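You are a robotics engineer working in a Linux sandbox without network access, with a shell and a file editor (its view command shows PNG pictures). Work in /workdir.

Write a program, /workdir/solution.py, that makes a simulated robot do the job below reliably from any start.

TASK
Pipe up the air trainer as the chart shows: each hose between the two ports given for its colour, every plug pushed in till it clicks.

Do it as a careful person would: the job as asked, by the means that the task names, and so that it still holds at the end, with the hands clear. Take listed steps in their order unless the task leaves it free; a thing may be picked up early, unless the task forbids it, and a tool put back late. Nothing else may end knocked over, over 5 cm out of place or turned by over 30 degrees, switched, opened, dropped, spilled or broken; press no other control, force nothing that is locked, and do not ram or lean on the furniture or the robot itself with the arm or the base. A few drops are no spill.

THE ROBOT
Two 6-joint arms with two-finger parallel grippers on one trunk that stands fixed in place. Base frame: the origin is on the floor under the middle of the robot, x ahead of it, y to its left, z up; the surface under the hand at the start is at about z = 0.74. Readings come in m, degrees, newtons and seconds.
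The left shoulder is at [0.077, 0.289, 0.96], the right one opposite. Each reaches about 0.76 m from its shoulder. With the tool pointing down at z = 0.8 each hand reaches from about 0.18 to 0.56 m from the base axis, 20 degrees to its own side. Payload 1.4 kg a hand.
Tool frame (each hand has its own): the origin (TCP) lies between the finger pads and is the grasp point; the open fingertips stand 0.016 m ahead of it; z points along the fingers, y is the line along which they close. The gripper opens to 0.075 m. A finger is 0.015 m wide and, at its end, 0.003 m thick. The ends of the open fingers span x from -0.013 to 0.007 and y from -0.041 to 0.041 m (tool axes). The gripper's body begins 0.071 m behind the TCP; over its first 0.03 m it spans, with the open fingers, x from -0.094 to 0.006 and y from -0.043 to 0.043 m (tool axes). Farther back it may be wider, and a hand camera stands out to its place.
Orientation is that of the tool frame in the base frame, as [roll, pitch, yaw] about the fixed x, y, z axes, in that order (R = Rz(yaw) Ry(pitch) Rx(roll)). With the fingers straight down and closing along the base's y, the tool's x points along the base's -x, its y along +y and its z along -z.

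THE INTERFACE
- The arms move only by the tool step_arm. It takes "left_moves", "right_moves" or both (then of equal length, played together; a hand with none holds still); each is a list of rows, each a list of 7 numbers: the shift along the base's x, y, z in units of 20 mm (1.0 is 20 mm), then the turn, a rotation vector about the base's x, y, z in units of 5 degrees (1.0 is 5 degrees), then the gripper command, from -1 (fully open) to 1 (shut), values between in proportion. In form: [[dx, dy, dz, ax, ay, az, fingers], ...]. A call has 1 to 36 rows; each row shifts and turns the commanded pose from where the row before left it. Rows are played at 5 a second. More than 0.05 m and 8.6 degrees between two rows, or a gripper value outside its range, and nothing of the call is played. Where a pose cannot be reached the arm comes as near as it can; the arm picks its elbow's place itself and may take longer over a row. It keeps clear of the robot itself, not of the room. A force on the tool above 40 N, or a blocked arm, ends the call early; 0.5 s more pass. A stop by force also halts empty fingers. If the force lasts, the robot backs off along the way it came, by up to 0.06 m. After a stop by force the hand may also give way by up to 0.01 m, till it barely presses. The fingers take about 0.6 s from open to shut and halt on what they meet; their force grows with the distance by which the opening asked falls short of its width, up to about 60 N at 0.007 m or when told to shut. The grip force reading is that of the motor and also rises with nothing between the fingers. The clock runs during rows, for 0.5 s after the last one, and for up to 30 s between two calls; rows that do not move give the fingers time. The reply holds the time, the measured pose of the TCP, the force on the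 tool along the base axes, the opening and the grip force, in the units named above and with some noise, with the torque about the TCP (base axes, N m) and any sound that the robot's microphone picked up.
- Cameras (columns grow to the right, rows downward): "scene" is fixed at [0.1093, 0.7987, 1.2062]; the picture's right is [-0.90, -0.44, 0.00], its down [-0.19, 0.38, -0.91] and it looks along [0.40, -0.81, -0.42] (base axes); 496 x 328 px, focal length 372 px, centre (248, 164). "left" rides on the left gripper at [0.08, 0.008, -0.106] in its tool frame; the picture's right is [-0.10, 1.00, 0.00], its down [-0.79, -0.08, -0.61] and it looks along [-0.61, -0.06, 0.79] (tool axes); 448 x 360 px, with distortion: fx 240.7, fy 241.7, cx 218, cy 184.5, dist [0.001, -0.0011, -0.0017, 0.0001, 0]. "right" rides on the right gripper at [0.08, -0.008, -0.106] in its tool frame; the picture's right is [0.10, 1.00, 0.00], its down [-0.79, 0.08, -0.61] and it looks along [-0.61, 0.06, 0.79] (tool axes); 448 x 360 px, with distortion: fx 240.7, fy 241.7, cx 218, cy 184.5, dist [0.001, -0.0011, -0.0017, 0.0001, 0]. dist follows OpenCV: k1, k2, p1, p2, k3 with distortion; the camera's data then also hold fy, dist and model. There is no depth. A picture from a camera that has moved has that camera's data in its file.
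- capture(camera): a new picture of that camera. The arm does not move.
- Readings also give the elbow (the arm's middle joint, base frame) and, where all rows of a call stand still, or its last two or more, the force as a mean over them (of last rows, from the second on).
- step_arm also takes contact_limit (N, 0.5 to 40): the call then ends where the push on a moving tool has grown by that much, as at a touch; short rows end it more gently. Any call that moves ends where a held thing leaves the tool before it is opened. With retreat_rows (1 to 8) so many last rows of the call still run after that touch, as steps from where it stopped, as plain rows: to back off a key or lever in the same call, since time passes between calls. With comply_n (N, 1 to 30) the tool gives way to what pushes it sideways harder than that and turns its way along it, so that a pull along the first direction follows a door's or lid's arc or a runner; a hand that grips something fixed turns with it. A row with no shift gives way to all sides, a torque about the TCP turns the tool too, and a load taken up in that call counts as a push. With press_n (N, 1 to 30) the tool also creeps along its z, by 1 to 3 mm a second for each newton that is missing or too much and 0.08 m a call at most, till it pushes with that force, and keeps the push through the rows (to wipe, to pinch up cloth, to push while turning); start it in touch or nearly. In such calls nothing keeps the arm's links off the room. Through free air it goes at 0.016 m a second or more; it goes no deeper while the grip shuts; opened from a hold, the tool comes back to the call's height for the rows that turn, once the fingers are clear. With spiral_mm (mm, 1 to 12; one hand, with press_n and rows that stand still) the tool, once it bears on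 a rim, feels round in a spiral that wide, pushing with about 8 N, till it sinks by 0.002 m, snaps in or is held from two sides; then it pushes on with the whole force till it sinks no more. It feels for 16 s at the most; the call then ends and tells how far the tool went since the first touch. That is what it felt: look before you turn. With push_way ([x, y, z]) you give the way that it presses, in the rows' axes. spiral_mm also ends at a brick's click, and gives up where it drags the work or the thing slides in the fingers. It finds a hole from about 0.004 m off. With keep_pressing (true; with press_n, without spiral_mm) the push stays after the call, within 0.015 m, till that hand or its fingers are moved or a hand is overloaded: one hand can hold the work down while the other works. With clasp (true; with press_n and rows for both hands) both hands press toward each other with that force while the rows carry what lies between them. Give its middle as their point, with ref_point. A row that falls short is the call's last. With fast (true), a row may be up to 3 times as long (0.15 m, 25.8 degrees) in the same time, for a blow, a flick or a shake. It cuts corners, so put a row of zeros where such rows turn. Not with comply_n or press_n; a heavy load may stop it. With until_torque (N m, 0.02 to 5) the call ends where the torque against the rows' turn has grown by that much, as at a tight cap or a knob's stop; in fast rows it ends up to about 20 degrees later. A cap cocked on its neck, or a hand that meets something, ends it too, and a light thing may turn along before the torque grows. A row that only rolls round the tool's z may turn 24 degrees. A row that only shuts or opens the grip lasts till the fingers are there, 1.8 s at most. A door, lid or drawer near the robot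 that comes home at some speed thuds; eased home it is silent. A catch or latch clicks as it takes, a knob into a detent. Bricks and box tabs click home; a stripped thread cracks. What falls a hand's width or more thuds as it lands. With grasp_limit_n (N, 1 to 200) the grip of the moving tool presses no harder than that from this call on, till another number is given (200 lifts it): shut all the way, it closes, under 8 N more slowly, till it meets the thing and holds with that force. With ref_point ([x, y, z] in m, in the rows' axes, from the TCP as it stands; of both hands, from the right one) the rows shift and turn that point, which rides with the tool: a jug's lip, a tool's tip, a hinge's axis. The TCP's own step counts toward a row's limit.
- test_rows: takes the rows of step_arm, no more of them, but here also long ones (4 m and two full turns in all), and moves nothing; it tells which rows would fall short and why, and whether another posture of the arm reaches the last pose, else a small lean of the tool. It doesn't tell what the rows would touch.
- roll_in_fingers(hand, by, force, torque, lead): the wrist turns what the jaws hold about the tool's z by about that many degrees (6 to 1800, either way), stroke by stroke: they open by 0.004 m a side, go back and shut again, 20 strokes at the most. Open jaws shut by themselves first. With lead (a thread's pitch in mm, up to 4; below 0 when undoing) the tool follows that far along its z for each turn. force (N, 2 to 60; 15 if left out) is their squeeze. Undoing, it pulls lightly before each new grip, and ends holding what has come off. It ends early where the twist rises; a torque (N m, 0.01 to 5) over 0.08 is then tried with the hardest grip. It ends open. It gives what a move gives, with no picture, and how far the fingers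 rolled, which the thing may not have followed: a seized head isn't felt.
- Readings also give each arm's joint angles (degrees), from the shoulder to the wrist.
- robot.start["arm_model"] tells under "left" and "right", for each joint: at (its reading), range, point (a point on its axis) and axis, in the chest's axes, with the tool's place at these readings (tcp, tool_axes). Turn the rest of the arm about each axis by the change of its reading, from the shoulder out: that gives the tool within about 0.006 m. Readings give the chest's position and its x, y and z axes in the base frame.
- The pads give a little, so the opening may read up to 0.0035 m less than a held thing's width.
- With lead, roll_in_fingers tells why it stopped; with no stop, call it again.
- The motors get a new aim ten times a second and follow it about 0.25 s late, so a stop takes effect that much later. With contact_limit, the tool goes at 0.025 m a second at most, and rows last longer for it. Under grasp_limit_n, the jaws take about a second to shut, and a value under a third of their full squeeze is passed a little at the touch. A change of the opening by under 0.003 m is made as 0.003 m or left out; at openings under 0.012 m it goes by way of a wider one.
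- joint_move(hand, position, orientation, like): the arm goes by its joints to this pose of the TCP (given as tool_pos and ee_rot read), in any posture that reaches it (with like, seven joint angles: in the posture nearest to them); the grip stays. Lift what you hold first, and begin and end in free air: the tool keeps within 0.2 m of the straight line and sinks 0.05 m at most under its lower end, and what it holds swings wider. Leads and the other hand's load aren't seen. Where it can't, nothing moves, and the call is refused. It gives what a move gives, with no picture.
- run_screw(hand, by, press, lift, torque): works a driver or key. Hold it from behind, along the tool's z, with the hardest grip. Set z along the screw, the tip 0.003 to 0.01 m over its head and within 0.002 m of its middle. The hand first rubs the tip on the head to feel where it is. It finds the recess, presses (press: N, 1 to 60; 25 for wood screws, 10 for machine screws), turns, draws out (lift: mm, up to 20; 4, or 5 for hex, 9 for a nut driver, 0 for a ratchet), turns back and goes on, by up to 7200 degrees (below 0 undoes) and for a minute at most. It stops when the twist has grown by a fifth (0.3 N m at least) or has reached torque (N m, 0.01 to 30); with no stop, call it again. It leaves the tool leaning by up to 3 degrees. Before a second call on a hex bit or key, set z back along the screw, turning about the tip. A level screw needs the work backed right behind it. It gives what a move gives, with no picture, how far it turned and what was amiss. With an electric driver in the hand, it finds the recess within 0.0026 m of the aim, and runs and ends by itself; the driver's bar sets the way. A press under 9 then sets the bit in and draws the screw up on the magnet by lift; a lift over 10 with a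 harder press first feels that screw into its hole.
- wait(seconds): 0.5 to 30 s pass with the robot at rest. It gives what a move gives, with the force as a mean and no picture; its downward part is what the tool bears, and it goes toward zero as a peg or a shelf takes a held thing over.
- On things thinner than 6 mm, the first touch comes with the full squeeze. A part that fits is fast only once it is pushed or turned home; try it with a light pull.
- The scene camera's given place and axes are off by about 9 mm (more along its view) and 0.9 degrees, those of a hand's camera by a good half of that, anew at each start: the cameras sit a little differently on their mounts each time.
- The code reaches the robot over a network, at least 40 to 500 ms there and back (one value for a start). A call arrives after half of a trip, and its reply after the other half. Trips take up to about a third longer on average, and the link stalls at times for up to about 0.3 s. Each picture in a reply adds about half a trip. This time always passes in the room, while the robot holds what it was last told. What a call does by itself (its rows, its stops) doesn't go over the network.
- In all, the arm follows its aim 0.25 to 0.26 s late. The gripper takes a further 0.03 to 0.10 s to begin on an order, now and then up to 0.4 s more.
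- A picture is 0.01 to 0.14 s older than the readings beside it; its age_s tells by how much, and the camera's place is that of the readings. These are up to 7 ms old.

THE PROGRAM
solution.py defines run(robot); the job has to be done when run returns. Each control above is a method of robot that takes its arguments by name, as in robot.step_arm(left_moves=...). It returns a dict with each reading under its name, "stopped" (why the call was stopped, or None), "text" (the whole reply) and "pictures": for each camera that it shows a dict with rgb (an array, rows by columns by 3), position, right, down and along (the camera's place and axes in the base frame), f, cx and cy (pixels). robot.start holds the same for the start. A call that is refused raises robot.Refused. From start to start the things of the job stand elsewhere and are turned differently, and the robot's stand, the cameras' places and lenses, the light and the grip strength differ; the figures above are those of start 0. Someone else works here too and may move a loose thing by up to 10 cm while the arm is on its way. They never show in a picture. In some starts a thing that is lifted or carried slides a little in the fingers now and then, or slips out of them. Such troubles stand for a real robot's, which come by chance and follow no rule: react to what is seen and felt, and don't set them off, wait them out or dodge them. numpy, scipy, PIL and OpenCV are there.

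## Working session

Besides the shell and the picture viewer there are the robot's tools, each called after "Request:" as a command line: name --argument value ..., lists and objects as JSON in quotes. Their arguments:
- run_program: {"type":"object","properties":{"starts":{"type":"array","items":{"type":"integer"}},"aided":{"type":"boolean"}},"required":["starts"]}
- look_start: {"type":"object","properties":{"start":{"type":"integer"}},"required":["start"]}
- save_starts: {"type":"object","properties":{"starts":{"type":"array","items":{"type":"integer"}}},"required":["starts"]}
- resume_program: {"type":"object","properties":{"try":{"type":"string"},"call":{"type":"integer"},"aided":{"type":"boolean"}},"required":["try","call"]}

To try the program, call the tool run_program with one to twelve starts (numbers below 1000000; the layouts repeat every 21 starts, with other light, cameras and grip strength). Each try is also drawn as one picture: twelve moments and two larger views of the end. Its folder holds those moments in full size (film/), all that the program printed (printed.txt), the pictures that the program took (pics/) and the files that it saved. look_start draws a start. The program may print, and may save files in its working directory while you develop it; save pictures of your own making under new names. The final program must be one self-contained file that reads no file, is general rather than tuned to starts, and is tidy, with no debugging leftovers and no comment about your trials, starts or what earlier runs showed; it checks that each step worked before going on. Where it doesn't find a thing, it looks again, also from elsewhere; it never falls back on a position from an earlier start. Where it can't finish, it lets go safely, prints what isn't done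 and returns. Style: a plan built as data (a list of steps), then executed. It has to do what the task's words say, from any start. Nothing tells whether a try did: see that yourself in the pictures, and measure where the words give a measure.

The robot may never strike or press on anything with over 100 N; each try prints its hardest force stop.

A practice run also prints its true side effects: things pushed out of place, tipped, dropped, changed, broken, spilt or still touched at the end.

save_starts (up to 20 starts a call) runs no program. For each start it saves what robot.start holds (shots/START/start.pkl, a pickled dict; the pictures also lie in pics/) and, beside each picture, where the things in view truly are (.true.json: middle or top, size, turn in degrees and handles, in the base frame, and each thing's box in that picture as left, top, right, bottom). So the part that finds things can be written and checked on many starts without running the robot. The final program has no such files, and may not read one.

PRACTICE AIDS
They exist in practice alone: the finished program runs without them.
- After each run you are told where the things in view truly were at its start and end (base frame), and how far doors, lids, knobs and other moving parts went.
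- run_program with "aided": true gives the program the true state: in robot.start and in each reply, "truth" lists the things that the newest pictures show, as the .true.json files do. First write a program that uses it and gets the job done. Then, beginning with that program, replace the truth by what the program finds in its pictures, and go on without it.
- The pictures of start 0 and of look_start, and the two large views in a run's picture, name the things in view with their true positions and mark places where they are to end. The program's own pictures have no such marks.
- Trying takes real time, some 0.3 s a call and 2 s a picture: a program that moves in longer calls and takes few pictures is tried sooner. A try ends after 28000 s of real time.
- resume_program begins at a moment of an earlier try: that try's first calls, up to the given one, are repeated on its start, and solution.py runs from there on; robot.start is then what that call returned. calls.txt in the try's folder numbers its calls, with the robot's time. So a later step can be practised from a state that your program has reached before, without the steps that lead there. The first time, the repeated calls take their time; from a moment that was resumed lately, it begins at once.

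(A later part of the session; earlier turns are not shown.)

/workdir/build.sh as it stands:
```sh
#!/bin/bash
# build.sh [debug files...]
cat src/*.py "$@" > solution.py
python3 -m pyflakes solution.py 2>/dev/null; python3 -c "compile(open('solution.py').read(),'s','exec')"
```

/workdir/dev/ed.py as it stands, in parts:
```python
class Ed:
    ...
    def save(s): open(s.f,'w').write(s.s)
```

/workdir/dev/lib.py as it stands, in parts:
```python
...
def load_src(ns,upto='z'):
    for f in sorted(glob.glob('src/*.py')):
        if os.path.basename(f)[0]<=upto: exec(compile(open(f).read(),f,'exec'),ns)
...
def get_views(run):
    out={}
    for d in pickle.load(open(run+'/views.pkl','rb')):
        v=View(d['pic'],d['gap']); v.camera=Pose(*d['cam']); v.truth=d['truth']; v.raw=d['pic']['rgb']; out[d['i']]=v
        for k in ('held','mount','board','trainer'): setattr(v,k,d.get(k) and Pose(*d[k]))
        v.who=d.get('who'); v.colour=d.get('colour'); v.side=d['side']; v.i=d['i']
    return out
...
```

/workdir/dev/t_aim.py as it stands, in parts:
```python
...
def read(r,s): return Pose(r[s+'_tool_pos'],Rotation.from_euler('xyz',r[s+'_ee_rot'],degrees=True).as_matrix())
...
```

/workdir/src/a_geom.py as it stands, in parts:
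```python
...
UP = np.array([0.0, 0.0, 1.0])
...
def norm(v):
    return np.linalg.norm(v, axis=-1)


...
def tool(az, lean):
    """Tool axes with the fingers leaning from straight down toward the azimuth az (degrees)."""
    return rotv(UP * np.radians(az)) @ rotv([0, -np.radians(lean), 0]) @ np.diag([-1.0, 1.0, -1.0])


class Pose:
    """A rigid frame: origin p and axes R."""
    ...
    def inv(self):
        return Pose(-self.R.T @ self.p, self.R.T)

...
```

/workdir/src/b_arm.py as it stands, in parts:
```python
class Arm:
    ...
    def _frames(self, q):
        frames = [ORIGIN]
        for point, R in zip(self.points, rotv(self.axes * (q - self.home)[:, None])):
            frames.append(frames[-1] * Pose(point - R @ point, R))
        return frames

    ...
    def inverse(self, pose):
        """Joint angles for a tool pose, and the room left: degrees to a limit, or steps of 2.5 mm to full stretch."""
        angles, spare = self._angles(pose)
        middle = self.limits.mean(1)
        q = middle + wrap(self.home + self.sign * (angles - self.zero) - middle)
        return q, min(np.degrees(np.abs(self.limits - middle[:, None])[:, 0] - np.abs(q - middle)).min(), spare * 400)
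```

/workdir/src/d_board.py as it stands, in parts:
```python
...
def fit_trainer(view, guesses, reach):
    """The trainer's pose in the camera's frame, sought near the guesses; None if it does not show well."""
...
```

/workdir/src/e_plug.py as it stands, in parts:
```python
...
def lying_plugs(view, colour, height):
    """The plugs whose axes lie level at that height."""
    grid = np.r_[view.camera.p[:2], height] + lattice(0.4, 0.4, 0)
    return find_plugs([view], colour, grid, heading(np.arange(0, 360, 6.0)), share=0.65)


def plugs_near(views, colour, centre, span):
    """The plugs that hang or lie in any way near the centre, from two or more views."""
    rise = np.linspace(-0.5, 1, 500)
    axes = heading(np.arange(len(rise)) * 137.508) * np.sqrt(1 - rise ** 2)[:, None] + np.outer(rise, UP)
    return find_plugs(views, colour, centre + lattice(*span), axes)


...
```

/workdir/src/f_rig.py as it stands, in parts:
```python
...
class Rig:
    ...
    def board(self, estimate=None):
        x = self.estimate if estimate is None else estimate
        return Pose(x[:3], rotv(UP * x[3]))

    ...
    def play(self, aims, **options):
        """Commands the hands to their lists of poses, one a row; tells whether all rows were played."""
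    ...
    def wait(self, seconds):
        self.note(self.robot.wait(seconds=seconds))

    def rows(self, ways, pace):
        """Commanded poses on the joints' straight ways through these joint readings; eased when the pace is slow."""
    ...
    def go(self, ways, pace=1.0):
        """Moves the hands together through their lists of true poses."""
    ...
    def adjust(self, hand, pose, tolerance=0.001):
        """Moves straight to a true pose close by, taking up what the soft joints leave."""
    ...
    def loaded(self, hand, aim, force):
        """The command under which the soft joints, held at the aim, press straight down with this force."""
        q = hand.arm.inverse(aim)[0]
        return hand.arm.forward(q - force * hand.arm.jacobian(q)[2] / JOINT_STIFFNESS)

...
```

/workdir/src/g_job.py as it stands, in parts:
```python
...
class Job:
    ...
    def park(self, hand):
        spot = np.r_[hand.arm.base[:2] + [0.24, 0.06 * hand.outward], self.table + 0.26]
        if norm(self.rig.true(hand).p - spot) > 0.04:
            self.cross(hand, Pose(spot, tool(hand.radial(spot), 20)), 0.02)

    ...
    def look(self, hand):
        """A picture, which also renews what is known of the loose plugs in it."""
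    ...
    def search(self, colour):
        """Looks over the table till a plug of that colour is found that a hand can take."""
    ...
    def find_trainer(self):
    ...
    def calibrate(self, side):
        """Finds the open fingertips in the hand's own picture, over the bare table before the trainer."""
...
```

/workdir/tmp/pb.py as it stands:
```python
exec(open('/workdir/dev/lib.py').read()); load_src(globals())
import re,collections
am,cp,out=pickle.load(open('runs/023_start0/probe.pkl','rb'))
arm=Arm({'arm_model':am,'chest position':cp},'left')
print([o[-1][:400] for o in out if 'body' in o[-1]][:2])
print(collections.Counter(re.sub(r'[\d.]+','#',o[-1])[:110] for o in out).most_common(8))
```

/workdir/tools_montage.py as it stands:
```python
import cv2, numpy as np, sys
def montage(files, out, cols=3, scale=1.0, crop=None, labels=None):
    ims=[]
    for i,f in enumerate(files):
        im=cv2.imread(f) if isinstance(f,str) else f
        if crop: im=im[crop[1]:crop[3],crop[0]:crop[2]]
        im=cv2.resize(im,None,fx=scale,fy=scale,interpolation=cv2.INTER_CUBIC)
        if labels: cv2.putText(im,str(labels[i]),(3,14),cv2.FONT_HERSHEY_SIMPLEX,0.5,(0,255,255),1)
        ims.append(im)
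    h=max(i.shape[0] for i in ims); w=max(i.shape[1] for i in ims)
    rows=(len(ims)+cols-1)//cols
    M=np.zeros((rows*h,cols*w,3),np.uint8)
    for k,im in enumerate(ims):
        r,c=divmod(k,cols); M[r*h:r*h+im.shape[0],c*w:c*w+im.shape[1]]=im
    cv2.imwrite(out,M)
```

```bash
cd /workdir && cat >> tmp/pb.py <<'EOF'
import matplotlib; matplotlib.use('Agg')
EOF
sed -i '$d' tmp/pb.py; cat >> tmp/pb.py <<'EOF'
R=[]
for az,lean,y,z,n,t in out:
    m=re.search(r"row (\d+): the arm would meet the robot's body; short by ([\d.]+) m",t)
    if not m: continue
    k=int(m.group(1))-n
    if k<1: continue
    p=Pose([0.42-0.018*k+float(m.group(2)),y,z],tool(-az,lean)); q=arm.inverse(p)[0]; F=arm._frames(q)
    P3=F[3](arm.points[3]); w=p(arm.wrist)
    R.append((az,lean,y,z,p.p[0],*P3,*w,np.degrees(q[2])))
R=np.array(R); np.save('tmp/body.npy',R)
for r in R[np.lexsort((R[:,6],R[:,7].round(2)))][::3]: print('az%2d lean%2d y%5.2f z%.2f x%.3f | P3 %.3f %.3f %.3f | w %.3f %.3f %.3f  elbow %.0f'%tuple(r))
EOF
python3 tmp/pb.py | tail -n +3
```

```text
az 0 lean85 y-0.03 z0.80 x0.407 | P3 0.209 0.033 0.871 | w 0.245 -0.030 0.858  elbow 123
az45 lean70 y-0.03 z0.80 x0.258 | P3 0.131 0.133 0.925 | w 0.158 0.070 0.898  elbow 157
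az15 lean70 y-0.03 z0.80 x0.294 | P3 0.138 0.065 0.939 | w 0.158 0.007 0.898  elbow 141
az 0 lean70 y 0.10 z0.80 x0.302 | P3 0.135 0.151 0.945 | w 0.161 0.100 0.898  elbow 161
az15 lean85 y-0.03 z0.90 x0.303 | P3 0.126 0.082 0.970 | w 0.147 0.012 0.958  elbow 146
az30 lean57 y 0.03 z0.80 x0.304 | P3 0.170 0.137 0.971 | w 0.204 0.088 0.928  elbow 154
az45 lean57 y 0.03 z0.80 x0.279 | P3 0.161 0.162 0.968 | w 0.197 0.112 0.928  elbow 160
az30 lean85 y 0.03 z0.90 x0.289 | P3 0.117 0.177 0.966 | w 0.149 0.111 0.958  elbow 168
az45 lean57 y 0.10 z0.80 x0.281 | P3 0.152 0.222 0.968 | w 0.199 0.182 0.928  elbow 171
az 0 lean85 y 0.03 z0.90 x0.308 | P3 0.124 0.098 0.979 | w 0.146 0.030 0.958  elbow 150
az 0 lean57 y 0.10 z0.80 x0.324 | P3 0.179 0.140 0.982 | w 0.208 0.100 0.928  elbow 153
az 0 lean57 y 0.03 z0.80 x0.324 | P3 0.187 0.069 0.987 | w 0.208 0.030 0.928  elbow 137
az30 lean70 y 0.03 z0.86 x0.301 | P3 0.144 0.159 0.987 | w 0.179 0.101 0.958  elbow 161
az15 lean70 y-0.03 z0.86 x0.317 | P3 0.156 0.065 0.996 | w 0.181 0.007 0.958  elbow 139
az45 lean45 y 0.03 z0.80 x0.277 | P3 0.185 0.133 1.001 | w 0.216 0.091 0.949  elbow 150
az30 lean45 y 0.10 z0.80 x0.302 | P3 0.189 0.179 1.002 | w 0.227 0.143 0.949  elbow 157
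az15 lean45 y 0.20 z0.80 x0.318 | P3 0.187 0.243 1.001 | w 0.234 0.222 0.949  elbow 166
az 0 lean45 y 0.03 z0.80 x0.323 | P3 0.217 0.060 1.014 | w 0.236 0.030 0.949  elbow 130
az15 lean45 y 0.03 z0.80 x0.318 | P3 0.208 0.089 1.007 | w 0.234 0.052 0.949  elbow 138
az15 lean85 y 0.03 z0.94 x0.294 | P3 0.114 0.141 1.010 | w 0.138 0.072 0.998  elbow 159
az15 lean85 y 0.10 z0.94 x0.294 | P3 0.105 0.208 1.008 | w 0.138 0.142 0.998  elbow 173
az45 lean70 y-0.03 z0.90 x0.274 | P3 0.143 0.132 1.025 | w 0.174 0.070 0.998  elbow 153
az30 lean70 y 0.10 z0.90 x0.297 | P3 0.129 0.222 1.025 | w 0.175 0.171 0.998  elbow 170
az30 lean70 y-0.03 z0.90 x0.297 | P3 0.147 0.102 1.029 | w 0.175 0.041 0.998  elbow 146
az30 lean57 y 0.03 z0.86 x0.303 | P3 0.169 0.137 1.031 | w 0.203 0.088 0.988  elbow 151
az15 lean57 y 0.10 z0.86 x0.320 | P3 0.170 0.174 1.033 | w 0.208 0.130 0.988  elbow 157
az45 lean57 y 0.10 z0.86 x0.276 | P3 0.148 0.223 1.028 | w 0.194 0.182 0.988  elbow 167
az15 lean57 y 0.20 z0.86 x0.320 | P3 0.153 0.256 1.028 | w 0.208 0.230 0.988  elbow 170
az 0 lean20 y 0.03 z0.80 x0.192 | P3 0.172 0.040 1.045 | w 0.176 0.030 0.971  elbow 129
az45 lean20 y 0.03 z0.80 x0.228 | P3 0.204 0.062 1.041 | w 0.217 0.041 0.971  elbow 131
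az 0 lean20 y 0.10 z0.80 x0.192 | P3 0.170 0.112 1.044 | w 0.176 0.100 0.971  elbow 145
az45 lean20 y 0.10 z0.80 x0.228 | P3 0.201 0.130 1.041 | w 0.217 0.111 0.971  elbow 144
az 0 lean20 y 0.20 z0.80 x0.229 | P3 0.195 0.212 1.042 | w 0.213 0.200 0.971  elbow 157
az45 lean20 y 0.20 z0.80 x0.228 | P3 0.196 0.223 1.041 | w 0.217 0.211 0.971  elbow 158
az45 lean45 y-0.03 z0.86 x0.200 | P3 0.125 0.078 1.064 | w 0.139 0.031 1.009  elbow 140
az15 lean45 y 0.20 z0.86 x0.255 | P3 0.130 0.251 1.063 | w 0.171 0.222 1.009  elbow 167
az30 lean70 y 0.20 z0.94 x0.238 | P3 0.054 0.303 1.064 | w 0.116 0.271 1.038  elbow 170
az30 lean45 y 0.10 z0.86 x0.204 | P3 0.110 0.186 1.066 | w 0.129 0.143 1.009  elbow 160
az45 lean70 y 0.10 z0.94 x0.186 | P3 0.069 0.266 1.067 | w 0.086 0.200 1.038  elbow 170
az15 lean70 y 0.20 z0.94 x0.240 | P3 0.066 0.292 1.070 | w 0.104 0.237 1.038  elbow 169
az15 lean85 y 0.20 z1.00 x0.227 | P3 0.057 0.313 1.073 | w 0.071 0.242 1.058  elbow 168
az 0 lean45 y 0.10 z0.86 x0.171 | P3 0.083 0.109 1.082 | w 0.084 0.100 1.009  elbow 146
az 0 lean70 y 0.20 z0.94 x0.238 | P3 0.079 0.248 1.092 | w 0.097 0.200 1.038  elbow 163
az45 lean20 y 0.03 z0.86 x0.198 | P3 0.176 0.063 1.101 | w 0.187 0.041 1.031  elbow 128
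az30 lean20 y 0.10 z0.86 x0.191 | P3 0.166 0.127 1.102 | w 0.178 0.108 1.031  elbow 141
az30 lean20 y 0.20 z0.86 x0.238 | P3 0.202 0.220 1.101 | w 0.225 0.208 1.031  elbow 148
az30 lean45 y 0.20 z0.90 x0.259 | P3 0.137 0.265 1.101 | w 0.184 0.243 1.049  elbow 159
az15 lean85 y 0.03 z1.00 x0.177 | P3 0.030 0.124 1.110 | w 0.021 0.072 1.058  elbow 144
az45 lean57 y 0.20 z0.94 x0.240 | P3 0.101 0.292 1.113 | w 0.158 0.282 1.068  elbow 159
az45 lean70 y 0.20 z1.00 x0.243 | P3 0.077 0.300 1.132 | w 0.143 0.300 1.098  elbow 155
az45 lean20 y 0.20 z0.90 x0.216 | P3 0.184 0.224 1.141 | w 0.205 0.211 1.071  elbow 143
az45 lean45 y 0.20 z0.94 x0.236 | P3 0.128 0.277 1.144 | w 0.175 0.261 1.089  elbow 150
az30 lean57 y 0.20 z1.00 x0.258 | P3 0.101 0.282 1.168 | w 0.158 0.258 1.128  elbow 146
az45 lean20 y 0.20 z0.94 x0.196 | P3 0.165 0.225 1.181 | w 0.185 0.211 1.111  elbow 137
```

```bash
cd /workdir && cat > tmp/pb2.py <<'EOF'
exec(open('/workdir/dev/lib.py').read()); load_src(globals())
from scipy.optimize import least_squares
R=np.load('tmp/body.npy'); R=R[(R[:,2]<0.15)&(R[:,3]<0.97)&(R[:,4]>0.22)&(R[:,4]<0.38)&(R[:,1]>30)&(R[:,11]<165)]
P=[Pose([r[4],r[2],r[3]],tool(-r[0],r[1])) for r in R]
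def f(v):
    c=np.array([p([v[0],0,v[1]]) for p in P]); return norm(np.maximum(c[:,[0,2]]-[v[2],v[3]],0))-v[4]
for v0 in ([-.09,-.15,.1,.96,.05],[-.05,-.2,.1,.96,.05]):
    s=least_squares(f,v0,loss='soft_l1',f_scale=.003); print(s.x.round(3),np.percentile(f(s.x),[0,10,50,90,100]).round(3),len(P))
e=f(s.x)
for r,x in zip(R,e):
    if abs(x)>.012: print(r[:5].round(3),round(x,3))
v=s.x
for f_ in sorted(sum((glob.glob('runs/%s*/log.pkl'%a) for a in ('021','022')),[])):
    L=pickle.load(open(f_,'rb')); row=[]
    for i,(n,kw,r) in enumerate(L):
        if n!='step_arm': continue
        for h in ('left','right'):
            if h+'_moves' not in kw: continue
            p=Pose(r[h+'_tool_pos'],Rotation.from_euler('xyz',r[h+'_ee_rot'],degrees=True).as_matrix()); c=p([v[0],0,v[1]])
            d=norm(np.maximum([c[0]-v[2],abs(c[1])-.15,c[2]-v[3]],0))-v[4]
            row.append((round(d*1e3),i,h[0]))
    print(f_.split('/')[1],sorted(row)[:8])
EOF
python3 tmp/pb2.py
```

```text
[ 0.074 -0.153  0.164  0.922  0.   ] [-0. -0. -0. -0. -0.] 64
[ 0.079 -0.084  0.218  0.879 -0.   ] [0. 0. 0. 0. 0.] 64
021_start12 [(37, 317, 'l'), (41, 36, 'l'), (46, 338, 'r'), (50, 217, 'l'), (53, 168, 'r'), (53, 173, 'r'), (53, 436, 'r'), (55, 51, 'r')]
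021_start15 [(3, 493, 'l'), (29, 212, 'l'), (35, 498, 'l'), (35, 499, 'l'), (36, 497, 'l'), (43, 192, 'r'), (47, 460, 'r'), (55, 327, 'l')]
021_start22 [(4, 44, 'l'), (21, 336, 'r'), (28, 176, 'r'), (34, 207, 'l'), (44, 317, 'l'), (48, 48, 'l'), (48, 49, 'l'), (48, 50, 'l')]
021_start24 [(14, 259, 'l'), (14, 395, 'r'), (43, 367, 'l'), (43, 524, 'l'), (46, 267, 'l'), (47, 266, 'l'), (47, 268, 'l'), (47, 403, 'r')]
022_start1181 [(0, 194, 'l'), (27, 438, 'r'), (34, 198, 'l'), (35, 199, 'l'), (36, 200, 'l'), (36, 201, 'l'), (51, 320, 'r'), (51, 433, 'r')]
022_start1287 [(20, 220, 'l'), (48, 196, 'r'), (54, 42, 'l'), (54, 225, 'l'), (54, 226, 'l'), (54, 348, 'l'), (54, 488, 'r'), (55, 377, 'r')]
022_start326 [(0, 354, 'r'), (10, 70, 'r'), (10, 181, 'r'), (23, 358, 'r'), (23, 359, 'r'), (23, 360, 'r'), (24, 216, 'l'), (38, 79, 'r')]
022_start541 [(45, 229, 'l'), (47, 377, 'l'), (48, 482, 'r'), (57, 74, 'r'), (58, 243, 'r'), (58, 349, 'r'), (59, 477, 'r'), (60, 34, 'l')]
022_start753 [(14, 210, 'l'), (22, 366, 'r'), (27, 214, 'l'), (27, 215, 'l'), (28, 216, 'l'), (47, 337, 'l'), (49, 465, 'r'), (50, 180, 'r')]
022_start860 [(0, 204, 'l'), (0, 359, 'r'), (9, 181, 'r'), (39, 226, 'l'), (42, 469, 'r'), (43, 339, 'l'), (43, 371, 'r'), (49, 187, 'r')]
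022_start968 [(10, 184, 'l'), (36, 188, 'l'), (38, 189, 'l'), (38, 190, 'l'), (56, 404, 'r'), (57, 51, 'r'), (57, 159, 'r'), (57, 164, 'r')]
```

```bash
cd /workdir && python3 - <<'EOF'
s=open('tmp/pb2.py').read()
s=s.replace("return norm(np.maximum(c[:,[0,2]]-[v[2],v[3]],0))-v[4]","return np.r_[norm(np.maximum(c[:,[0,2]]-[v[2],v[3]],0))-v[4],(v[4]-.04)*10]")
open('tmp/pb2.py','w').write(s)
EOF
python3 tmp/pb2.py
```

```text
[ 0.001 -0.177  0.198  0.961  0.   ] [-0.395 -0.    -0.    -0.    -0.   ] 64
[ 0.02  -0.197  0.172  0.956  0.   ] [-0.395 -0.    -0.    -0.    -0.   ] 64
021_start12 [(43, 36, 'l'), (45, 342, 'r'), (45, 343, 'r'), (45, 344, 'r'), (55, 40, 'l'), (55, 338, 'r'), (56, 41, 'l'), (56, 42, 'l')]
021_start15 [(0, 493, 'l'), (1, 497, 'l'), (2, 498, 'l'), (3, 499, 'l'), (34, 212, 'l'), (51, 216, 'l'), (51, 217, 'l'), (51, 218, 'l')]
021_start22 [(0, 44, 'l'), (21, 48, 'l'), (22, 49, 'l'), (22, 50, 'l'), (32, 207, 'l'), (32, 340, 'r'), (32, 342, 'r'), (33, 341, 'r')]
021_start24 [(0, 395, 'r'), (6, 259, 'l'), (19, 403, 'r'), (19, 404, 'r'), (21, 402, 'r'), (27, 266, 'l'), (28, 267, 'l'), (29, 268, 'l')]
022_start1181 [(6, 194, 'l'), (9, 438, 'r'), (12, 198, 'l'), (14, 199, 'l'), (14, 200, 'l'), (15, 201, 'l'), (35, 443, 'r'), (36, 442, 'r')]
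022_start1287 [(30, 220, 'l'), (43, 225, 'l'), (43, 226, 'l'), (44, 224, 'l'), (64, 516, 'l'), (67, 196, 'r'), (72, 200, 'r'), (72, 203, 'r')]
022_start326 [(0, 354, 'r'), (0, 358, 'r'), (0, 359, 'r'), (0, 360, 'r'), (7, 78, 'r'), (7, 79, 'r'), (8, 77, 'r'), (16, 70, 'r')]
022_start541 [(72, 482, 'r'), (75, 74, 'r'), (75, 377, 'l'), (75, 487, 'r'), (75, 488, 'r'), (76, 486, 'r'), (82, 229, 'l'), (84, 515, 'l')]
022_start753 [(26, 366, 'r'), (30, 370, 'r'), (30, 371, 'r'), (30, 372, 'r'), (39, 216, 'l'), (40, 215, 'l'), (42, 214, 'l'), (44, 210, 'l')]
022_start860 [(0, 204, 'l'), (7, 359, 'r'), (21, 181, 'r'), (38, 226, 'l'), (39, 469, 'r'), (44, 187, 'r'), (45, 185, 'r'), (45, 186, 'r')]
022_start968 [(37, 184, 'l'), (38, 189, 'l'), (39, 188, 'l'), (39, 190, 'l'), (70, 42, 'l'), (71, 41, 'l'), (71, 287, 'l'), (72, 40, 'l')]
```

```bash
cd /workdir && python3 - <<'EOF'
s=open('tmp/pb2.py').read()
s=s.replace("(v[4]-.04)*10]","(v[4]-.04)*1000]").replace("loss='soft_l1',f_scale=.003","").replace("for v0 in ([-.09,-.15,.1,.96,.05],[-.05,-.2,.1,.96,.05]):","for v0 in ([-.05,-.2,.1,.96,.04],[-.09,-.15,.1,.96,.04]):").replace("v0,)","v0)")
open('tmp/pb2.py','w').write(s)
EOF
python3 tmp/pb2.py
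```

```text
[ 0.092 -0.123  0.129  0.856  0.04 ] [-0.017 -0.009  0.001  0.005  0.008] 64
[ 0.092 -0.123  0.129  0.859  0.04 ] [-0.017 -0.009  0.001  0.005  0.008] 64
[0.00e+00 7.00e+01 3.00e-02 8.00e-01 3.02e-01] -0.014
[ 0.    70.     0.1    0.8    0.302] -0.014
[ 1.50e+01  7.00e+01 -3.00e-02  8.00e-01  2.94e-01] -0.017
[1.50e+01 7.00e+01 3.00e-02 8.00e-01 2.94e-01] -0.017
[ 3.00e+01  7.00e+01 -3.00e-02  8.00e-01  2.81e-01] -0.016
[3.00e+01 7.00e+01 3.00e-02 8.00e-01 2.82e-01] -0.015
[ 4.50e+01  7.00e+01 -3.00e-02  8.00e-01  2.58e-01] -0.015
021_start12 [(48, 168, 'r'), (48, 436, 'r'), (50, 51, 'r'), (50, 333, 'r'), (52, 312, 'l'), (53, 31, 'l'), (53, 212, 'l'), (53, 459, 'l')]
021_start15 [(20, 493, 'l'), (51, 327, 'l'), (51, 357, 'r'), (51, 455, 'r'), (52, 43, 'l'), (52, 71, 'r'), (52, 498, 'l'), (52, 499, 'l')]
021_start22 [(17, 44, 'l'), (45, 336, 'r'), (47, 463, 'l'), (48, 312, 'l'), (48, 331, 'r'), (49, 39, 'l'), (49, 442, 'r'), (50, 171, 'r')]
021_start24 [(30, 395, 'r'), (31, 259, 'l'), (45, 367, 'l'), (48, 516, 'l'), (50, 38, 'l'), (51, 254, 'l'), (52, 61, 'r'), (53, 490, 'r')]
022_start1181 [(18, 194, 'l'), (43, 438, 'r'), (50, 433, 'r'), (51, 33, 'l'), (51, 320, 'r'), (52, 54, 'r'), (52, 169, 'r'), (54, 198, 'l')]
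022_start1287 [(43, 377, 'r'), (43, 488, 'r'), (47, 220, 'l'), (48, 191, 'r'), (49, 42, 'l'), (49, 348, 'l'), (50, 62, 'r'), (50, 212, 'l')]
022_start326 [(4, 354, 'r'), (29, 70, 'r'), (33, 181, 'r'), (38, 358, 'r'), (38, 359, 'r'), (38, 360, 'r'), (50, 326, 'l'), (51, 349, 'r')]
022_start541 [(49, 349, 'r'), (50, 224, 'l'), (50, 243, 'r'), (50, 477, 'r'), (51, 34, 'l'), (52, 66, 'r'), (52, 369, 'l'), (54, 500, 'l')]
022_start753 [(20, 210, 'l'), (43, 366, 'r'), (48, 332, 'l'), (49, 214, 'l'), (49, 215, 'l'), (50, 202, 'l'), (50, 216, 'l'), (50, 488, 'l')]
022_start860 [(-6, 359, 'r'), (4, 204, 'l'), (26, 181, 'r'), (48, 334, 'l'), (48, 354, 'r'), (48, 464, 'r'), (49, 176, 'r'), (49, 484, 'l')]
022_start968 [(36, 184, 'l'), (51, 31, 'l'), (51, 51, 'r'), (51, 404, 'r'), (51, 430, 'l'), (52, 159, 'r'), (52, 179, 'l'), (52, 282, 'l')]
```

```bash
cd /workdir && awk '($1>=247 && $1<=286) || ($1>=557 && $1<=594)' runs/022_start1287/trace.txt | grep -E "push \[[0-9]|straddle|close_on|!" | sed -E 's/ L\([^)]*\)//; s/<[0-9 -]+ (8[6-9][0-9]|9[0-9][0-9]) t[0-9]+>//' | awk '{ if ($3=="push") { k++; if (k%2==0) next }; print }' | cut -c1-170
```

```text
253 404s < straddle [right blue main valve IN] = P(584 -33 791 az0 el0) <580 -35 818 t1> 
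254 406s < close_on [right blue] = None R(584 -33 817 t0 a30 g13.4) <580 -35 818 t1> 
255 408s      push [579.3, -38.4, 822.4] F [3.3, 1.1, 17.4] <580 -35 817 t0> 
257 412s      push [576.6, -40.0, 816.2] F [-2.2, -0.9, 23.6] <580 -35 815 t1> 
259 417s      push [578.0, -37.7, 815.7] F [2.3, 0.5, 25.3] <581 -35 815 t3> 
261 421s      push [573.0, -37.2, 811.5] F [5.0, 2.1, 25.8] <579 -35 815 t2> 
263 425s      push [577.7, -41.2, 813.2] F [0.1, 0.3, 24.4] <581 -35 814 t3> 
265 430s      push [574.5, -41.0, 811.9] F [4.7, 2.3, 25.1] <580 -36 814 t2> 
273 440s < straddle [right blue main valve IN] = P(584 -33 789 az0 el0) <580 -34 814 t2> 
274 442s < close_on [right blue] = None R(584 -33 814 t0 a30 g13.1) <580 -34 814 t2> 
275 444s      push [575.5, -42.1, 815.6] F [4.9, 2.4, 22.7] <580 -35 814 t1> 
277 450s      push [572.8, -43.7, 807.8] F [1.9, 1.4, 27.1] <580 -35 814 t1> 
279 455s      push [574.1, -41.2, 808.5] F [7.0, 3.3, 27.9] <581 -34 814 t3> 
281 459s      push [570.4, -41.0, 806.8] F [8.0, 4.5, 30.1] <579 -35 814 t3> 
283 464s    ! play ['heard: snap'] 
283 464s      push [575.1, -44.4, 806.8] F [7.5, 4.3, 28.5] <581 -35 813 t2> 
285 468s    ! play ["right hand out of reach, approached as far as the arm can: row 1 (row 1: the arm can't take that pose from this posture; short by 0.0 m and 3.0 degre
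564 910s < straddle [right green button IN] = P(479 86 791 az0 el0)  <475 84 818 t2>
565 912s < close_on [right green] = None R(478 86 815 t0 a26 g13.4)  <474 85 818 t2>
566 914s      push [474.2, 80.7, 823.3] F [-3.0, -2.5, 13.3]  <474 85 817 t2>
568 918s      push [473.2, 78.2, 818.4] F [1.0, 1.6, 19.2]  <475 84 816 t2>
570 922s      push [475.1, 79.6, 818.1] F [1.1, 2.3, 23.9]  <476 85 816 t2>
572 925s      push [471.6, 80.7, 817.0] F [-2.9, -2.7, 23.2]  <474 85 815 t2>
574 929s      push [474.1, 77.5, 816.7] F [-2.5, -0.7, 19.9]  <475 84 815 t3>
576 933s      push [472.0, 78.1, 816.0] F [4.3, 4.1, 22.6]  <475 84 815 t2>
583 942s < straddle [right green button IN] = P(479 86 788 az0 el0)  <475 85 815 t2>
584 944s < close_on [right green] = None R(480 86 814 t0 a26 g13.1)  <474 85 815 t1>
585 946s      push [474.0, 77.9, 817.9] F [-0.4, 2.2, 19.1]  <475 85 815 t2>
587 950s      push [473.3, 76.2, 813.4] F [5.3, 5.1, 24.8]  <475 84 814 t1>
589 955s      push [474.9, 77.7, 813.2] F [1.7, 2.0, 25.5]  <476 85 814 t2>
591 959s    ! play ['heard: snap'] 
591 959s      push [470.8, 78.7, 811.7] F [4.0, 4.3, 24.8]  <475 85 812 t1>
```

```bash
cd /workdir && awk '($1>=594 && $1<=640)' runs/022_start1287/trace.txt | grep -v -E "sight|push \[[0-9]" | cut -c1-170; awk '($1>=505 && $1<=523)' runs/022_start1287/trace.txt | grep -v -E "sight|push \[[0-9]" | cut -c1-200
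```

```text
594 964s < press_home  = None L(425 198 897 t1 a54 g12.8) <421 201 901 t3> <474 85 812 t2>
594 964s > plug_in green supply B
594 964s < approach [left supply B] = -40 L(425 198 897 t1 a54 g12.8) <421 201 901 t3> <474 85 812 t2>
600 974s < line_up [left green] = None L(485 174 833 t0 a54 g12.8) <479 176 833 t2> <475 85 812 t1>
602 976s < line_up [left green] = None L(485 175 829 t0 a54 g12.8) <478 176 830 t1> <475 85 812 t1>
603 976s < tip_offset [left supply B] = [-3.1, 3.6, 3.8] L(485 175 830 t0 a54 g12.8) <478 176 830 t1> <475 85 812 t1>
605 981s < tip_offset [left supply B] = [-8.9, 2.7, -8.8] L(480 174 817 t2 a54 g12.8) <473 175 818 t3> <475 85 812 t1>
605 981s < feel_in [left supply B] = True L(480 174 817 t2 a54 g12.8) <473 175 818 t3> <475 85 812 t1>
607 986s < push [left] = None L(477 173 816 t1 a54 g12.8) <472 175 817 t1> <475 85 812 t1>
608 986s < tip_offset [left supply B] = [-9.9, 2.9, -9.3] L(478 174 817 t1 a54 g12.8) <472 175 817 t1> <475 85 812 t1>
610 988s < tip_offset [left supply B] = [-5.7, 8.8, -9.3] L(482 181 817 t1 a54 g12.8) <476 181 817 t1> <475 85 812 t1>
612 990s < tip_offset [left supply B] = [-13.3, -2.2, -9.4] L(474 168 817 t1 a54 g12.8) <468 170 817 t1> <475 85 812 t1>
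613 992s < sink [left supply B] = False L(478 175 817 t1 a54 g12.8) <470 174 817 t1> <475 85 812 t1>
614 992s < tip_offset [left supply B] = [-11.6, 1.9, -9.4] L(477 174 817 t1 a54 g12.8) <470 174 817 t1> <475 85 812 t1>
616 996s < push [left] = None L(480 171 827 t1 a54 g12.8) <474 174 826 t1> <475 85 812 t1>
617 996s < tip_offset [left supply B] = [-9.1, 1.4, -0.9] L(481 172 826 t1 a54 g12.8) <473 174 826 t1> <475 85 812 t1>
617 996s < pull_out [left supply B] = None L(481 172 826 t1 a54 g12.8) <473 174 826 t1> <475 85 812 t1>
621 1001s < line_up [left green] = None L(481 178 833 t0 a54 g12.8) <474 178 834 t2> <475 85 812 t1>
623 1004s < line_up [left green] = None L(481 178 829 t0 a54 g12.8) <474 178 830 t2> <475 85 812 t1>
624 1004s < tip_offset [left supply B] = [-7.4, 5.7, 3.5] L(481 177 830 t0 a54 g12.8) <474 178 830 t2> <475 85 812 t1>
626 1008s < tip_offset [left supply B] = [-10.9, 7.6, -7.8] L(478 178 818 t1 a54 g12.8) <471 180 819 t3> <475 85 812 t1>
626 1008s < feel_in [left supply B] = False L(478 178 818 t1 a54 g12.8) <471 180 819 t3> <475 85 812 t1>
627 1008s < tip_offset [left supply B] = [-10.8, 7.6, -7.8] L(478 179 818 t1 a54 g12.8) <472 180 819 t3> <475 85 812 t1>
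629 1013s < push [left] = None L(481 177 827 t0 a54 g12.8) <474 179 827 t1> <475 85 812 t1>
630 1013s < tip_offset [left supply B] = [-8.8, 6.6, -0.8] L(481 177 827 t0 a54 g12.8) <473 179 826 t2> <475 85 812 t1>
630 1013s < pull_out [left supply B] = None L(481 177 827 t0 a54 g12.8) <473 179 826 t2> <475 85 812 t1>
635 1020s < line_up [left green] = None L(490 171 833 t0 a54 g12.8) <484 172 834 t1> <475 85 812 t1>
638 1023s < line_up [left green] = None L(490 170 828 t0 a54 g12.8) <483 172 829 t1> <475 85 812 t0>
639 1023s < tip_offset [left supply B] = [2.0, -0.3, 2.1] L(490 171 828 t0 a54 g12.8) <483 172 829 t1> <475 85 812 t0>
507 829s < at_rest [left green] =  R(372 -34 1076 t16 a58 g13.8) <390 -20 892 t21> <365 -31 1078 t16>
514 838s < at_rest [left green] =  R(372 -34 1076 t16 a58 g13.8) <385 -18 892 t20> <365 -31 1079 t16>
514 838s   hose [387.9, -4.6, 1007.6] [24.0, 8.0, 0.0]
514 838s < side_grasp [left] = [P(400 -28 868 az117 el22) P(389 -10 898 az-51 el76)] R(372 -34 1076 t16 a58 g13.8) <385 -18 892 t20> <365 -31 1079 t16>
519 844s < at_rest [left green] =  R(372 -34 1076 t16 a58 g13.8) <386 -19 892 t21> <365 -31 1079 t16>
522 849s < close_on [left green] = None L(393 -22 892 t22 a54 g13.1) R(372 -34 1076 t16 a58 g13.8) <387 -19 892 t21> <365 -31 1079 t16>
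523 849s < take_hanging  = None L(393 -21 892 t22 a54 g13.1) R(372 -34 1076 t16 a58 g13.8) <387 -19 892 t21> <365 -31 1079 t16>
523 849s < hand_over  = None L(393 -21 892 t22 a54 g13.1) R(372 -34 1076 t16 a58 g13.8) <387 -19 892 t21> <365 -31 1079 t16>
523 849s > plug_in green button IN
523 849s < approach [right button IN] = 40 L(393 -21 892 t22 a54 g13.1) R(372 -34 1076 t16 a58 g13.8) <387 -19 892 t21> <365 -31 1079 t16>
523 849s < standby [left green] = P(422 203 908 az-55 el54) L(393 -21 892 t22 a54 g13.1) R(372 -34 1076 t16 a58 g13.8) <387 -19 892 t21> <365 -31 1079 t16>
```

```bash
cd /workdir && cat > dev/probe_push.py <<'EOF'

def run(robot):
    job=Job(robot); rig=job.rig; h=rig.hands[1]; job.park(rig.hands[0])
    for lean in (38,46,54):
        R=tool(35,lean); p=Pose([0.40,-0.03,0.76],R)
        h.asked=0
        rig.go({h:[p+UP*0.1,p+UP*0.015]},0.6)
        for _ in range(3): rig.play({h:[h.aim+UP*-0.004*k for k in range(1,6)]},contact_limit=10)
        base=h.read
        for force in (20,26,32,37):
            aim=rig.loaded(h,base,force)
            aims=rig.rows({h:[h.arm.inverse(aim)[0]]},0.3)[h]
            ok=rig.play({h:aims+[aim]*3}); r=robot.wait(seconds=0.5)
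            print(lean,force,ok,r['right_contact_force'],r['right_wrist_torque'],r['right_tool_pos'],r['right_ee_rot'],r['right_joint angles'],np.degrees(h.arm.inverse(aim)[0]).round())
        rig.play(rig.rows({h:[h.arm.inverse(base)[0]]},0.6))
        rig.go({h:[p+UP*0.1]},0.6)
EOF
./build.sh dev/probe_push.py
```

```text
(no output)
```

Request:
run_program --starts '[0]' --aided true

```text
start 0: the program ran to its end; ended at 74 s after 43 calls; force stops 3, the hardest at 60 N; side effects: none; picture: runs/024_start0/film.png
truly, at the start (base frame, m): blue hose middle [0.475, 0.349, 0.743]; blue hose plug middle [0.367, 0.392, 0.747], turned -98.0 degrees; blue hose plug middle [0.359, 0.337, 0.747], turned -98.0 degrees; green hose middle [0.51, 0.26, 0.743]; green hose plug middle [0.429, 0.292, 0.747], turned -97.0 degrees; green hose plug middle [0.422, 0.237, 0.747], turned -97.0 degrees; red hose middle [0.536, -0.309, 0.743]; red hose plug middle [0.447, -0.287, 0.747], turned -86.0 degrees; red hose plug middle [0.45, -0.342, 0.747], turned -86.0 degrees; yellow hose middle [0.502, -0.436, 0.743]; yellow hose plug middle [0.411, -0.42, 0.747], turned -82.0 degrees; yellow hose plug middle [0.418, -0.475, 0.747], turned -83.0 degrees; trainer push button middle [0.475, 0.04, 0.799], slid to -0.0 (shut 0.0, open 0.004)
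truly, at the end (base frame, m): blue hose middle [0.475, 0.349, 0.743]; blue hose plug middle [0.367, 0.392, 0.747], turned -98.0 degrees; blue hose plug middle [0.359, 0.337, 0.747], turned -98.0 degrees; green hose middle [0.51, 0.26, 0.743]; green hose plug middle [0.429, 0.292, 0.747], turned -97.0 degrees; green hose plug middle [0.422, 0.237, 0.747], turned -97.0 degrees; red hose middle [0.536, -0.309, 0.743]; red hose plug middle [0.447, -0.287, 0.747], turned -86.0 degrees; yellow hose plug middle [0.411, -0.42, 0.747], turned -82.0 degrees; trainer push button middle [0.475, 0.04, 0.799], slid to -0.0 (shut 0.0, open 0.004); piping chart middle [0.747, -0.103, 0.873], turned -96.0 degrees
truly, parts that move: trainer push button slides from 0 (shut) to 4 (open) mm: -0 at the start, -0 to -0 on the way, -0 at the end
38 20 True [0.4, -0.6, 19.6] [0.26, -0.26, 0.04] [0.3916, -0.0356, 0.747] [179.4, 36.1, -145.5] [39.0, 35.8, 0.0, 123.2, -15.0, 92.1, 3.6] [ 39.  37. 124.  -3.  92.   4.]
38 26 True [6.3, 4.9, 20.2] [0.12, -0.21, 0.03] [0.39, -0.0373, 0.7442] [179.4, 35.5, -145.5] [38.9, 36.1, 0.0, 123.3, -14.8, 92.0, 3.6] [ 39.  38. 124.   1.  92.   4.]
38 32 True [2.0, 1.1, 23.5] [0.4, -0.46, 0.05] [0.3881, -0.0383, 0.7414] [179.6, 34.8, -145.3] [39.0, 36.5, 0.0, 123.1, -14.3, 92.0, 3.6] [ 39.  38. 124.   4.  92.   4.]
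38 37 False [-4.1, -3.2, 18.5] [0.03, 0.0, -0.02] [0.397, -0.0318, 0.751] [179.2, 37.5, -145.8] [38.9, 35.7, 0.0, 122.8, -15.9, 92.0, 3.7] [ 39.  38. 125.   8.  92.   4.]
46 20 True [6.8, 5.5, 8.0] [0.23, -0.35, 0.03] [0.3798, -0.0433, 0.746] [-179.9, 40.1, -144.5] [39.5, 33.9, 0.0, 130.9, -24.8, 92.7, 3.1] [ 39.  36. 132. -13.  92.   3.]
46 26 True [11.4, 6.7, 15.6] [0.12, -0.17, 0.07] [0.3782, -0.0443, 0.7443] [-179.8, 39.6, -144.4] [39.6, 34.1, 0.0, 130.9, -24.5, 92.8, 3.1] [ 39.  36. 132.  -8.  92.   3.]
46 32 False [-3.3, -2.3, 14.7] [0.0, 0.04, -0.01] [0.386, -0.0393, 0.7502] [179.9, 41.8, -145.0] [39.4, 33.9, 0.0, 130.7, -26.4, 92.8, 3.3] [ 39.  37. 132.  -4.  92.   3.]
46 37 False [-7.8, -6.6, 19.5] [-0.02, 0.07, -0.03] [0.386, -0.039, 0.75] [-179.9, 41.7, -144.7] [39.5, 34.0, 0.0, 130.6, -26.2, 92.9, 3.1] [ 39.  37. 133.   0.  92.   3.]
54 20 True [5.2, 4.9, 10.4] [0.18, -0.42, 0.03] [0.3821, -0.0426, 0.743] [179.2, 48.2, -145.2] [39.4, 36.3, 0.0, 137.4, -41.8, 92.6, 3.1] [ 39.  38. 138. -27.  93.   3.]
54 26 False [0.7, 0.8, 5.6] [-0.06, 0.04, -0.05] [0.3885, -0.0383, 0.7489] [178.8, 50.2, -145.8] [39.3, 36.2, 0.0, 137.2, -43.5, 92.7, 3.2] [ 39.  39. 139. -22.  92.   3.]
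54 32 False [-7.5, -5.0, 16.4] [0.04, 0.04, -0.01] [0.3886, -0.0382, 0.748] [178.7, 50.8, -145.8] [39.3, 36.6, 0.0, 137.6, -44.9, 92.7, 3.2] [ 39.  39. 139. -16.  92.   3.]
54 37 False [-11.1, -7.8, 20.1] [0.01, 0.04, -0.03] [0.3884, -0.0381, 0.7481] [178.7, 50.9, -145.8] [39.3, 36.7, 0.0, 137.6, -45.2, 92.6, 3.2] [ 39.  40. 139. -12.  92.   3.]
```

```bash
cd /workdir && cat > dev/probe_push.py <<'EOF'

def run(robot):
    job=Job(robot); rig=job.rig; job.find_trainer(); job.calibrate('left'); h=rig.hands[0]
    for lean in (38,46,54):
        R=tool(-25,lean); p=Pose(rig.board()([-0.06,0.17,0.0515])-R@[0.003,0,0.016],R)
        h.asked=0
        rig.go({h:[p+UP*0.1,p+UP*0.02]},0.6); rig.look(h); rig.adjust(h,p+UP*0.002)
        base=h.aim
        for force in (15,22,28,34):
            aim=rig.loaded(h,base+UP*-0.004,force)
            aims=rig.rows({h:[h.arm.inverse(aim)[0]]},0.3)[h]
            ok=rig.play({h:aims+[aim]*3}); r=robot.wait(seconds=0.5)
            print(lean,force,ok,r['left_contact_force'],r['left_wrist_torque'],r['left_tool_pos'],r['left_ee_rot'],r['left_joint angles'],np.degrees(h.arm.inverse(aim)[0]).round())
        rig.play(rig.rows({h:[h.arm.inverse(base)[0]]},0.6))
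        rig.go({h:[p+UP*0.1]},0.6)
EOF
./build.sh dev/probe_push.py
```

```text
(no output)
```

Request:
run_program --starts '[0]' --aided true

```text
start 0: the program crashed; ended at 44 s after 29 calls; force stops 4, the hardest at 48 N; side effects: none; picture: runs/025_start0/film.png
truly, at the start (base frame, m): blue hose middle [0.475, 0.349, 0.743]; blue hose plug middle [0.367, 0.392, 0.747], turned -98.0 degrees; blue hose plug middle [0.359, 0.337, 0.747], turned -98.0 degrees; green hose middle [0.51, 0.26, 0.743]; green hose plug middle [0.429, 0.292, 0.747], turned -97.0 degrees; green hose plug middle [0.422, 0.237, 0.747], turned -97.0 degrees; red hose middle [0.536, -0.309, 0.743]; red hose plug middle [0.447, -0.287, 0.747], turned -86.0 degrees; red hose plug middle [0.45, -0.342, 0.747], turned -86.0 degrees; yellow hose middle [0.502, -0.436, 0.743]; yellow hose plug middle [0.411, -0.42, 0.747], turned -82.0 degrees; yellow hose plug middle [0.418, -0.475, 0.747], turned -83.0 degrees; trainer push button middle [0.475, 0.04, 0.799], slid to -0.0 (shut 0.0, open 0.004)
truly, at the end (base frame, m): blue hose middle [0.475, 0.349, 0.743]; blue hose plug middle [0.367, 0.392, 0.747], turned -98.0 degrees; blue hose plug middle [0.359, 0.337, 0.747], turned -98.0 degrees; green hose middle [0.51, 0.26, 0.743]; green hose plug middle [0.429, 0.292, 0.747], turned -97.0 degrees; green hose plug middle [0.422, 0.237, 0.747], turned -97.0 degrees; red hose middle [0.536, -0.309, 0.743]; red hose plug middle [0.447, -0.287, 0.747], turned -86.0 degrees; red hose plug middle [0.45, -0.342, 0.747], turned -86.0 degrees; yellow hose middle [0.502, -0.436, 0.743]; yellow hose plug middle [0.411, -0.42, 0.747], turned -82.0 degrees;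 yellow hose plug middle [0.418, -0.475, 0.747], turned -83.0 degrees; trainer push button middle [0.475, 0.04, 0.799], slid to -0.0 (shut 0.0, open 0.004); piping chart middle [0.747, -0.103, 0.873], turned -96.0 degrees
truly, parts that move: trainer push button slides from 0 (shut) to 4 (open) mm: -0 at the start, -0 to -0 on the way, -0 at the end
38 15 True [-12.5, 4.5, 36.5] [0.03, -0.24, 0.02] [0.459, 0.175, 0.7971] [-180.0, 35.2, 152.4] [15.7, 26.5, 0.0, 121.9, -3.0, 83.2, -9.8] [ 16.  29. 123.   2.  84. -10.]
38 22 False [-8.4, 3.1, 18.1] [0.05, -0.01, 0.02] [0.4633, 0.1734, 0.8045] [179.8, 36.5, 152.3] [15.7, 25.6, 0.0, 121.7, -3.2, 83.1, -9.7] [ 16.  29. 123.   7.  84. -10.]
38 28 False [-7.4, 3.5, 18.8] [0.07, -0.06, 0.03] [0.4635, 0.1737, 0.8044] [179.9, 36.4, 152.4] [15.6, 25.7, 0.0, 121.5, -3.0, 83.0, -9.7] [ 16.  30. 123.  11.  84. -10.]
38 34 False [-6.3, 2.4, 18.6] [0.12, 0.05, -0.02] [0.4636, 0.1738, 0.8045] [-180.0, 36.6, 152.5] [15.6, 25.6, 0.0, 121.8, -3.3, 82.9, -9.6] [ 16.  30. 124.  15.  85. -10.]
Traceback (most recent call last):
  File "solution.py", line 1374, in run
    rig.go({h:[p+UP*0.1,p+UP*0.02]},0.6); rig.look(h); rig.adjust(h,p+UP*0.002)
                                                       ~~~~~~~~~~^^^^^^^^^^^^^^
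  File "solution.py", line 682, in adjust
    raise Trouble("an arm was stopped while it was lining up")
<run_path>.Trouble: an arm was stopped while it was lining up
```

```bash
cd /workdir && cat > dev/t_mem.py <<'EOF'
import resource,tracemalloc
exec(open('/workdir/dev/lib.py').read()); load_src(globals())
print('base MB',resource.getrusage(0).ru_maxrss/1e3)
V=get_views('runs/022_start968')
def peak(name,f):
    tracemalloc.start(); t=time.process_time(); f(); t=time.process_time()-t; p=tracemalloc.get_traced_memory()[1]; tracemalloc.stop(); print(name,'%.0f MB %.2fs'%(p/1e6,t))
vs=list(V.values())
big=[v for v in vs if v.trainer is not None][:40:6]
for v in big: peak('trainer %d'%v.i,lambda: fit_trainer(v,[v.camera.inv()*v.board],36))
v=vs[3]; peak('lying',lambda: lying_plugs(v,'green',.747))
h=[v for v in vs if 'at_rest' in v.who]; peak('near',lambda: plugs_near([h[0],h[3]],'red',np.array([.37,0,.885]),(0.07,0.07,0.06)))
EOF
python3 dev/t_mem.py; python3 -c "
import resource
import numpy; print(resource.getrusage(0).ru_maxrss/1e3)
import cv2; print(resource.getrusage(0).ru_maxrss/1e3)
from scipy import ndimage; from scipy.spatial.transform import Rotation; print(resource.getrusage(0).ru_maxrss/1e3)"
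```

```text
base MB 85.656
trainer 3 209 MB 0.75s
trainer 28 67 MB 0.29s
trainer 65 75 MB 0.34s
trainer 80 88 MB 0.37s
trainer 102 125 MB 0.52s
trainer 115 117 MB 0.55s
trainer 165 121 MB 0.57s
lying 21 MB 0.03s
near 42 MB 0.11s
28.264
43.776
79.904
```

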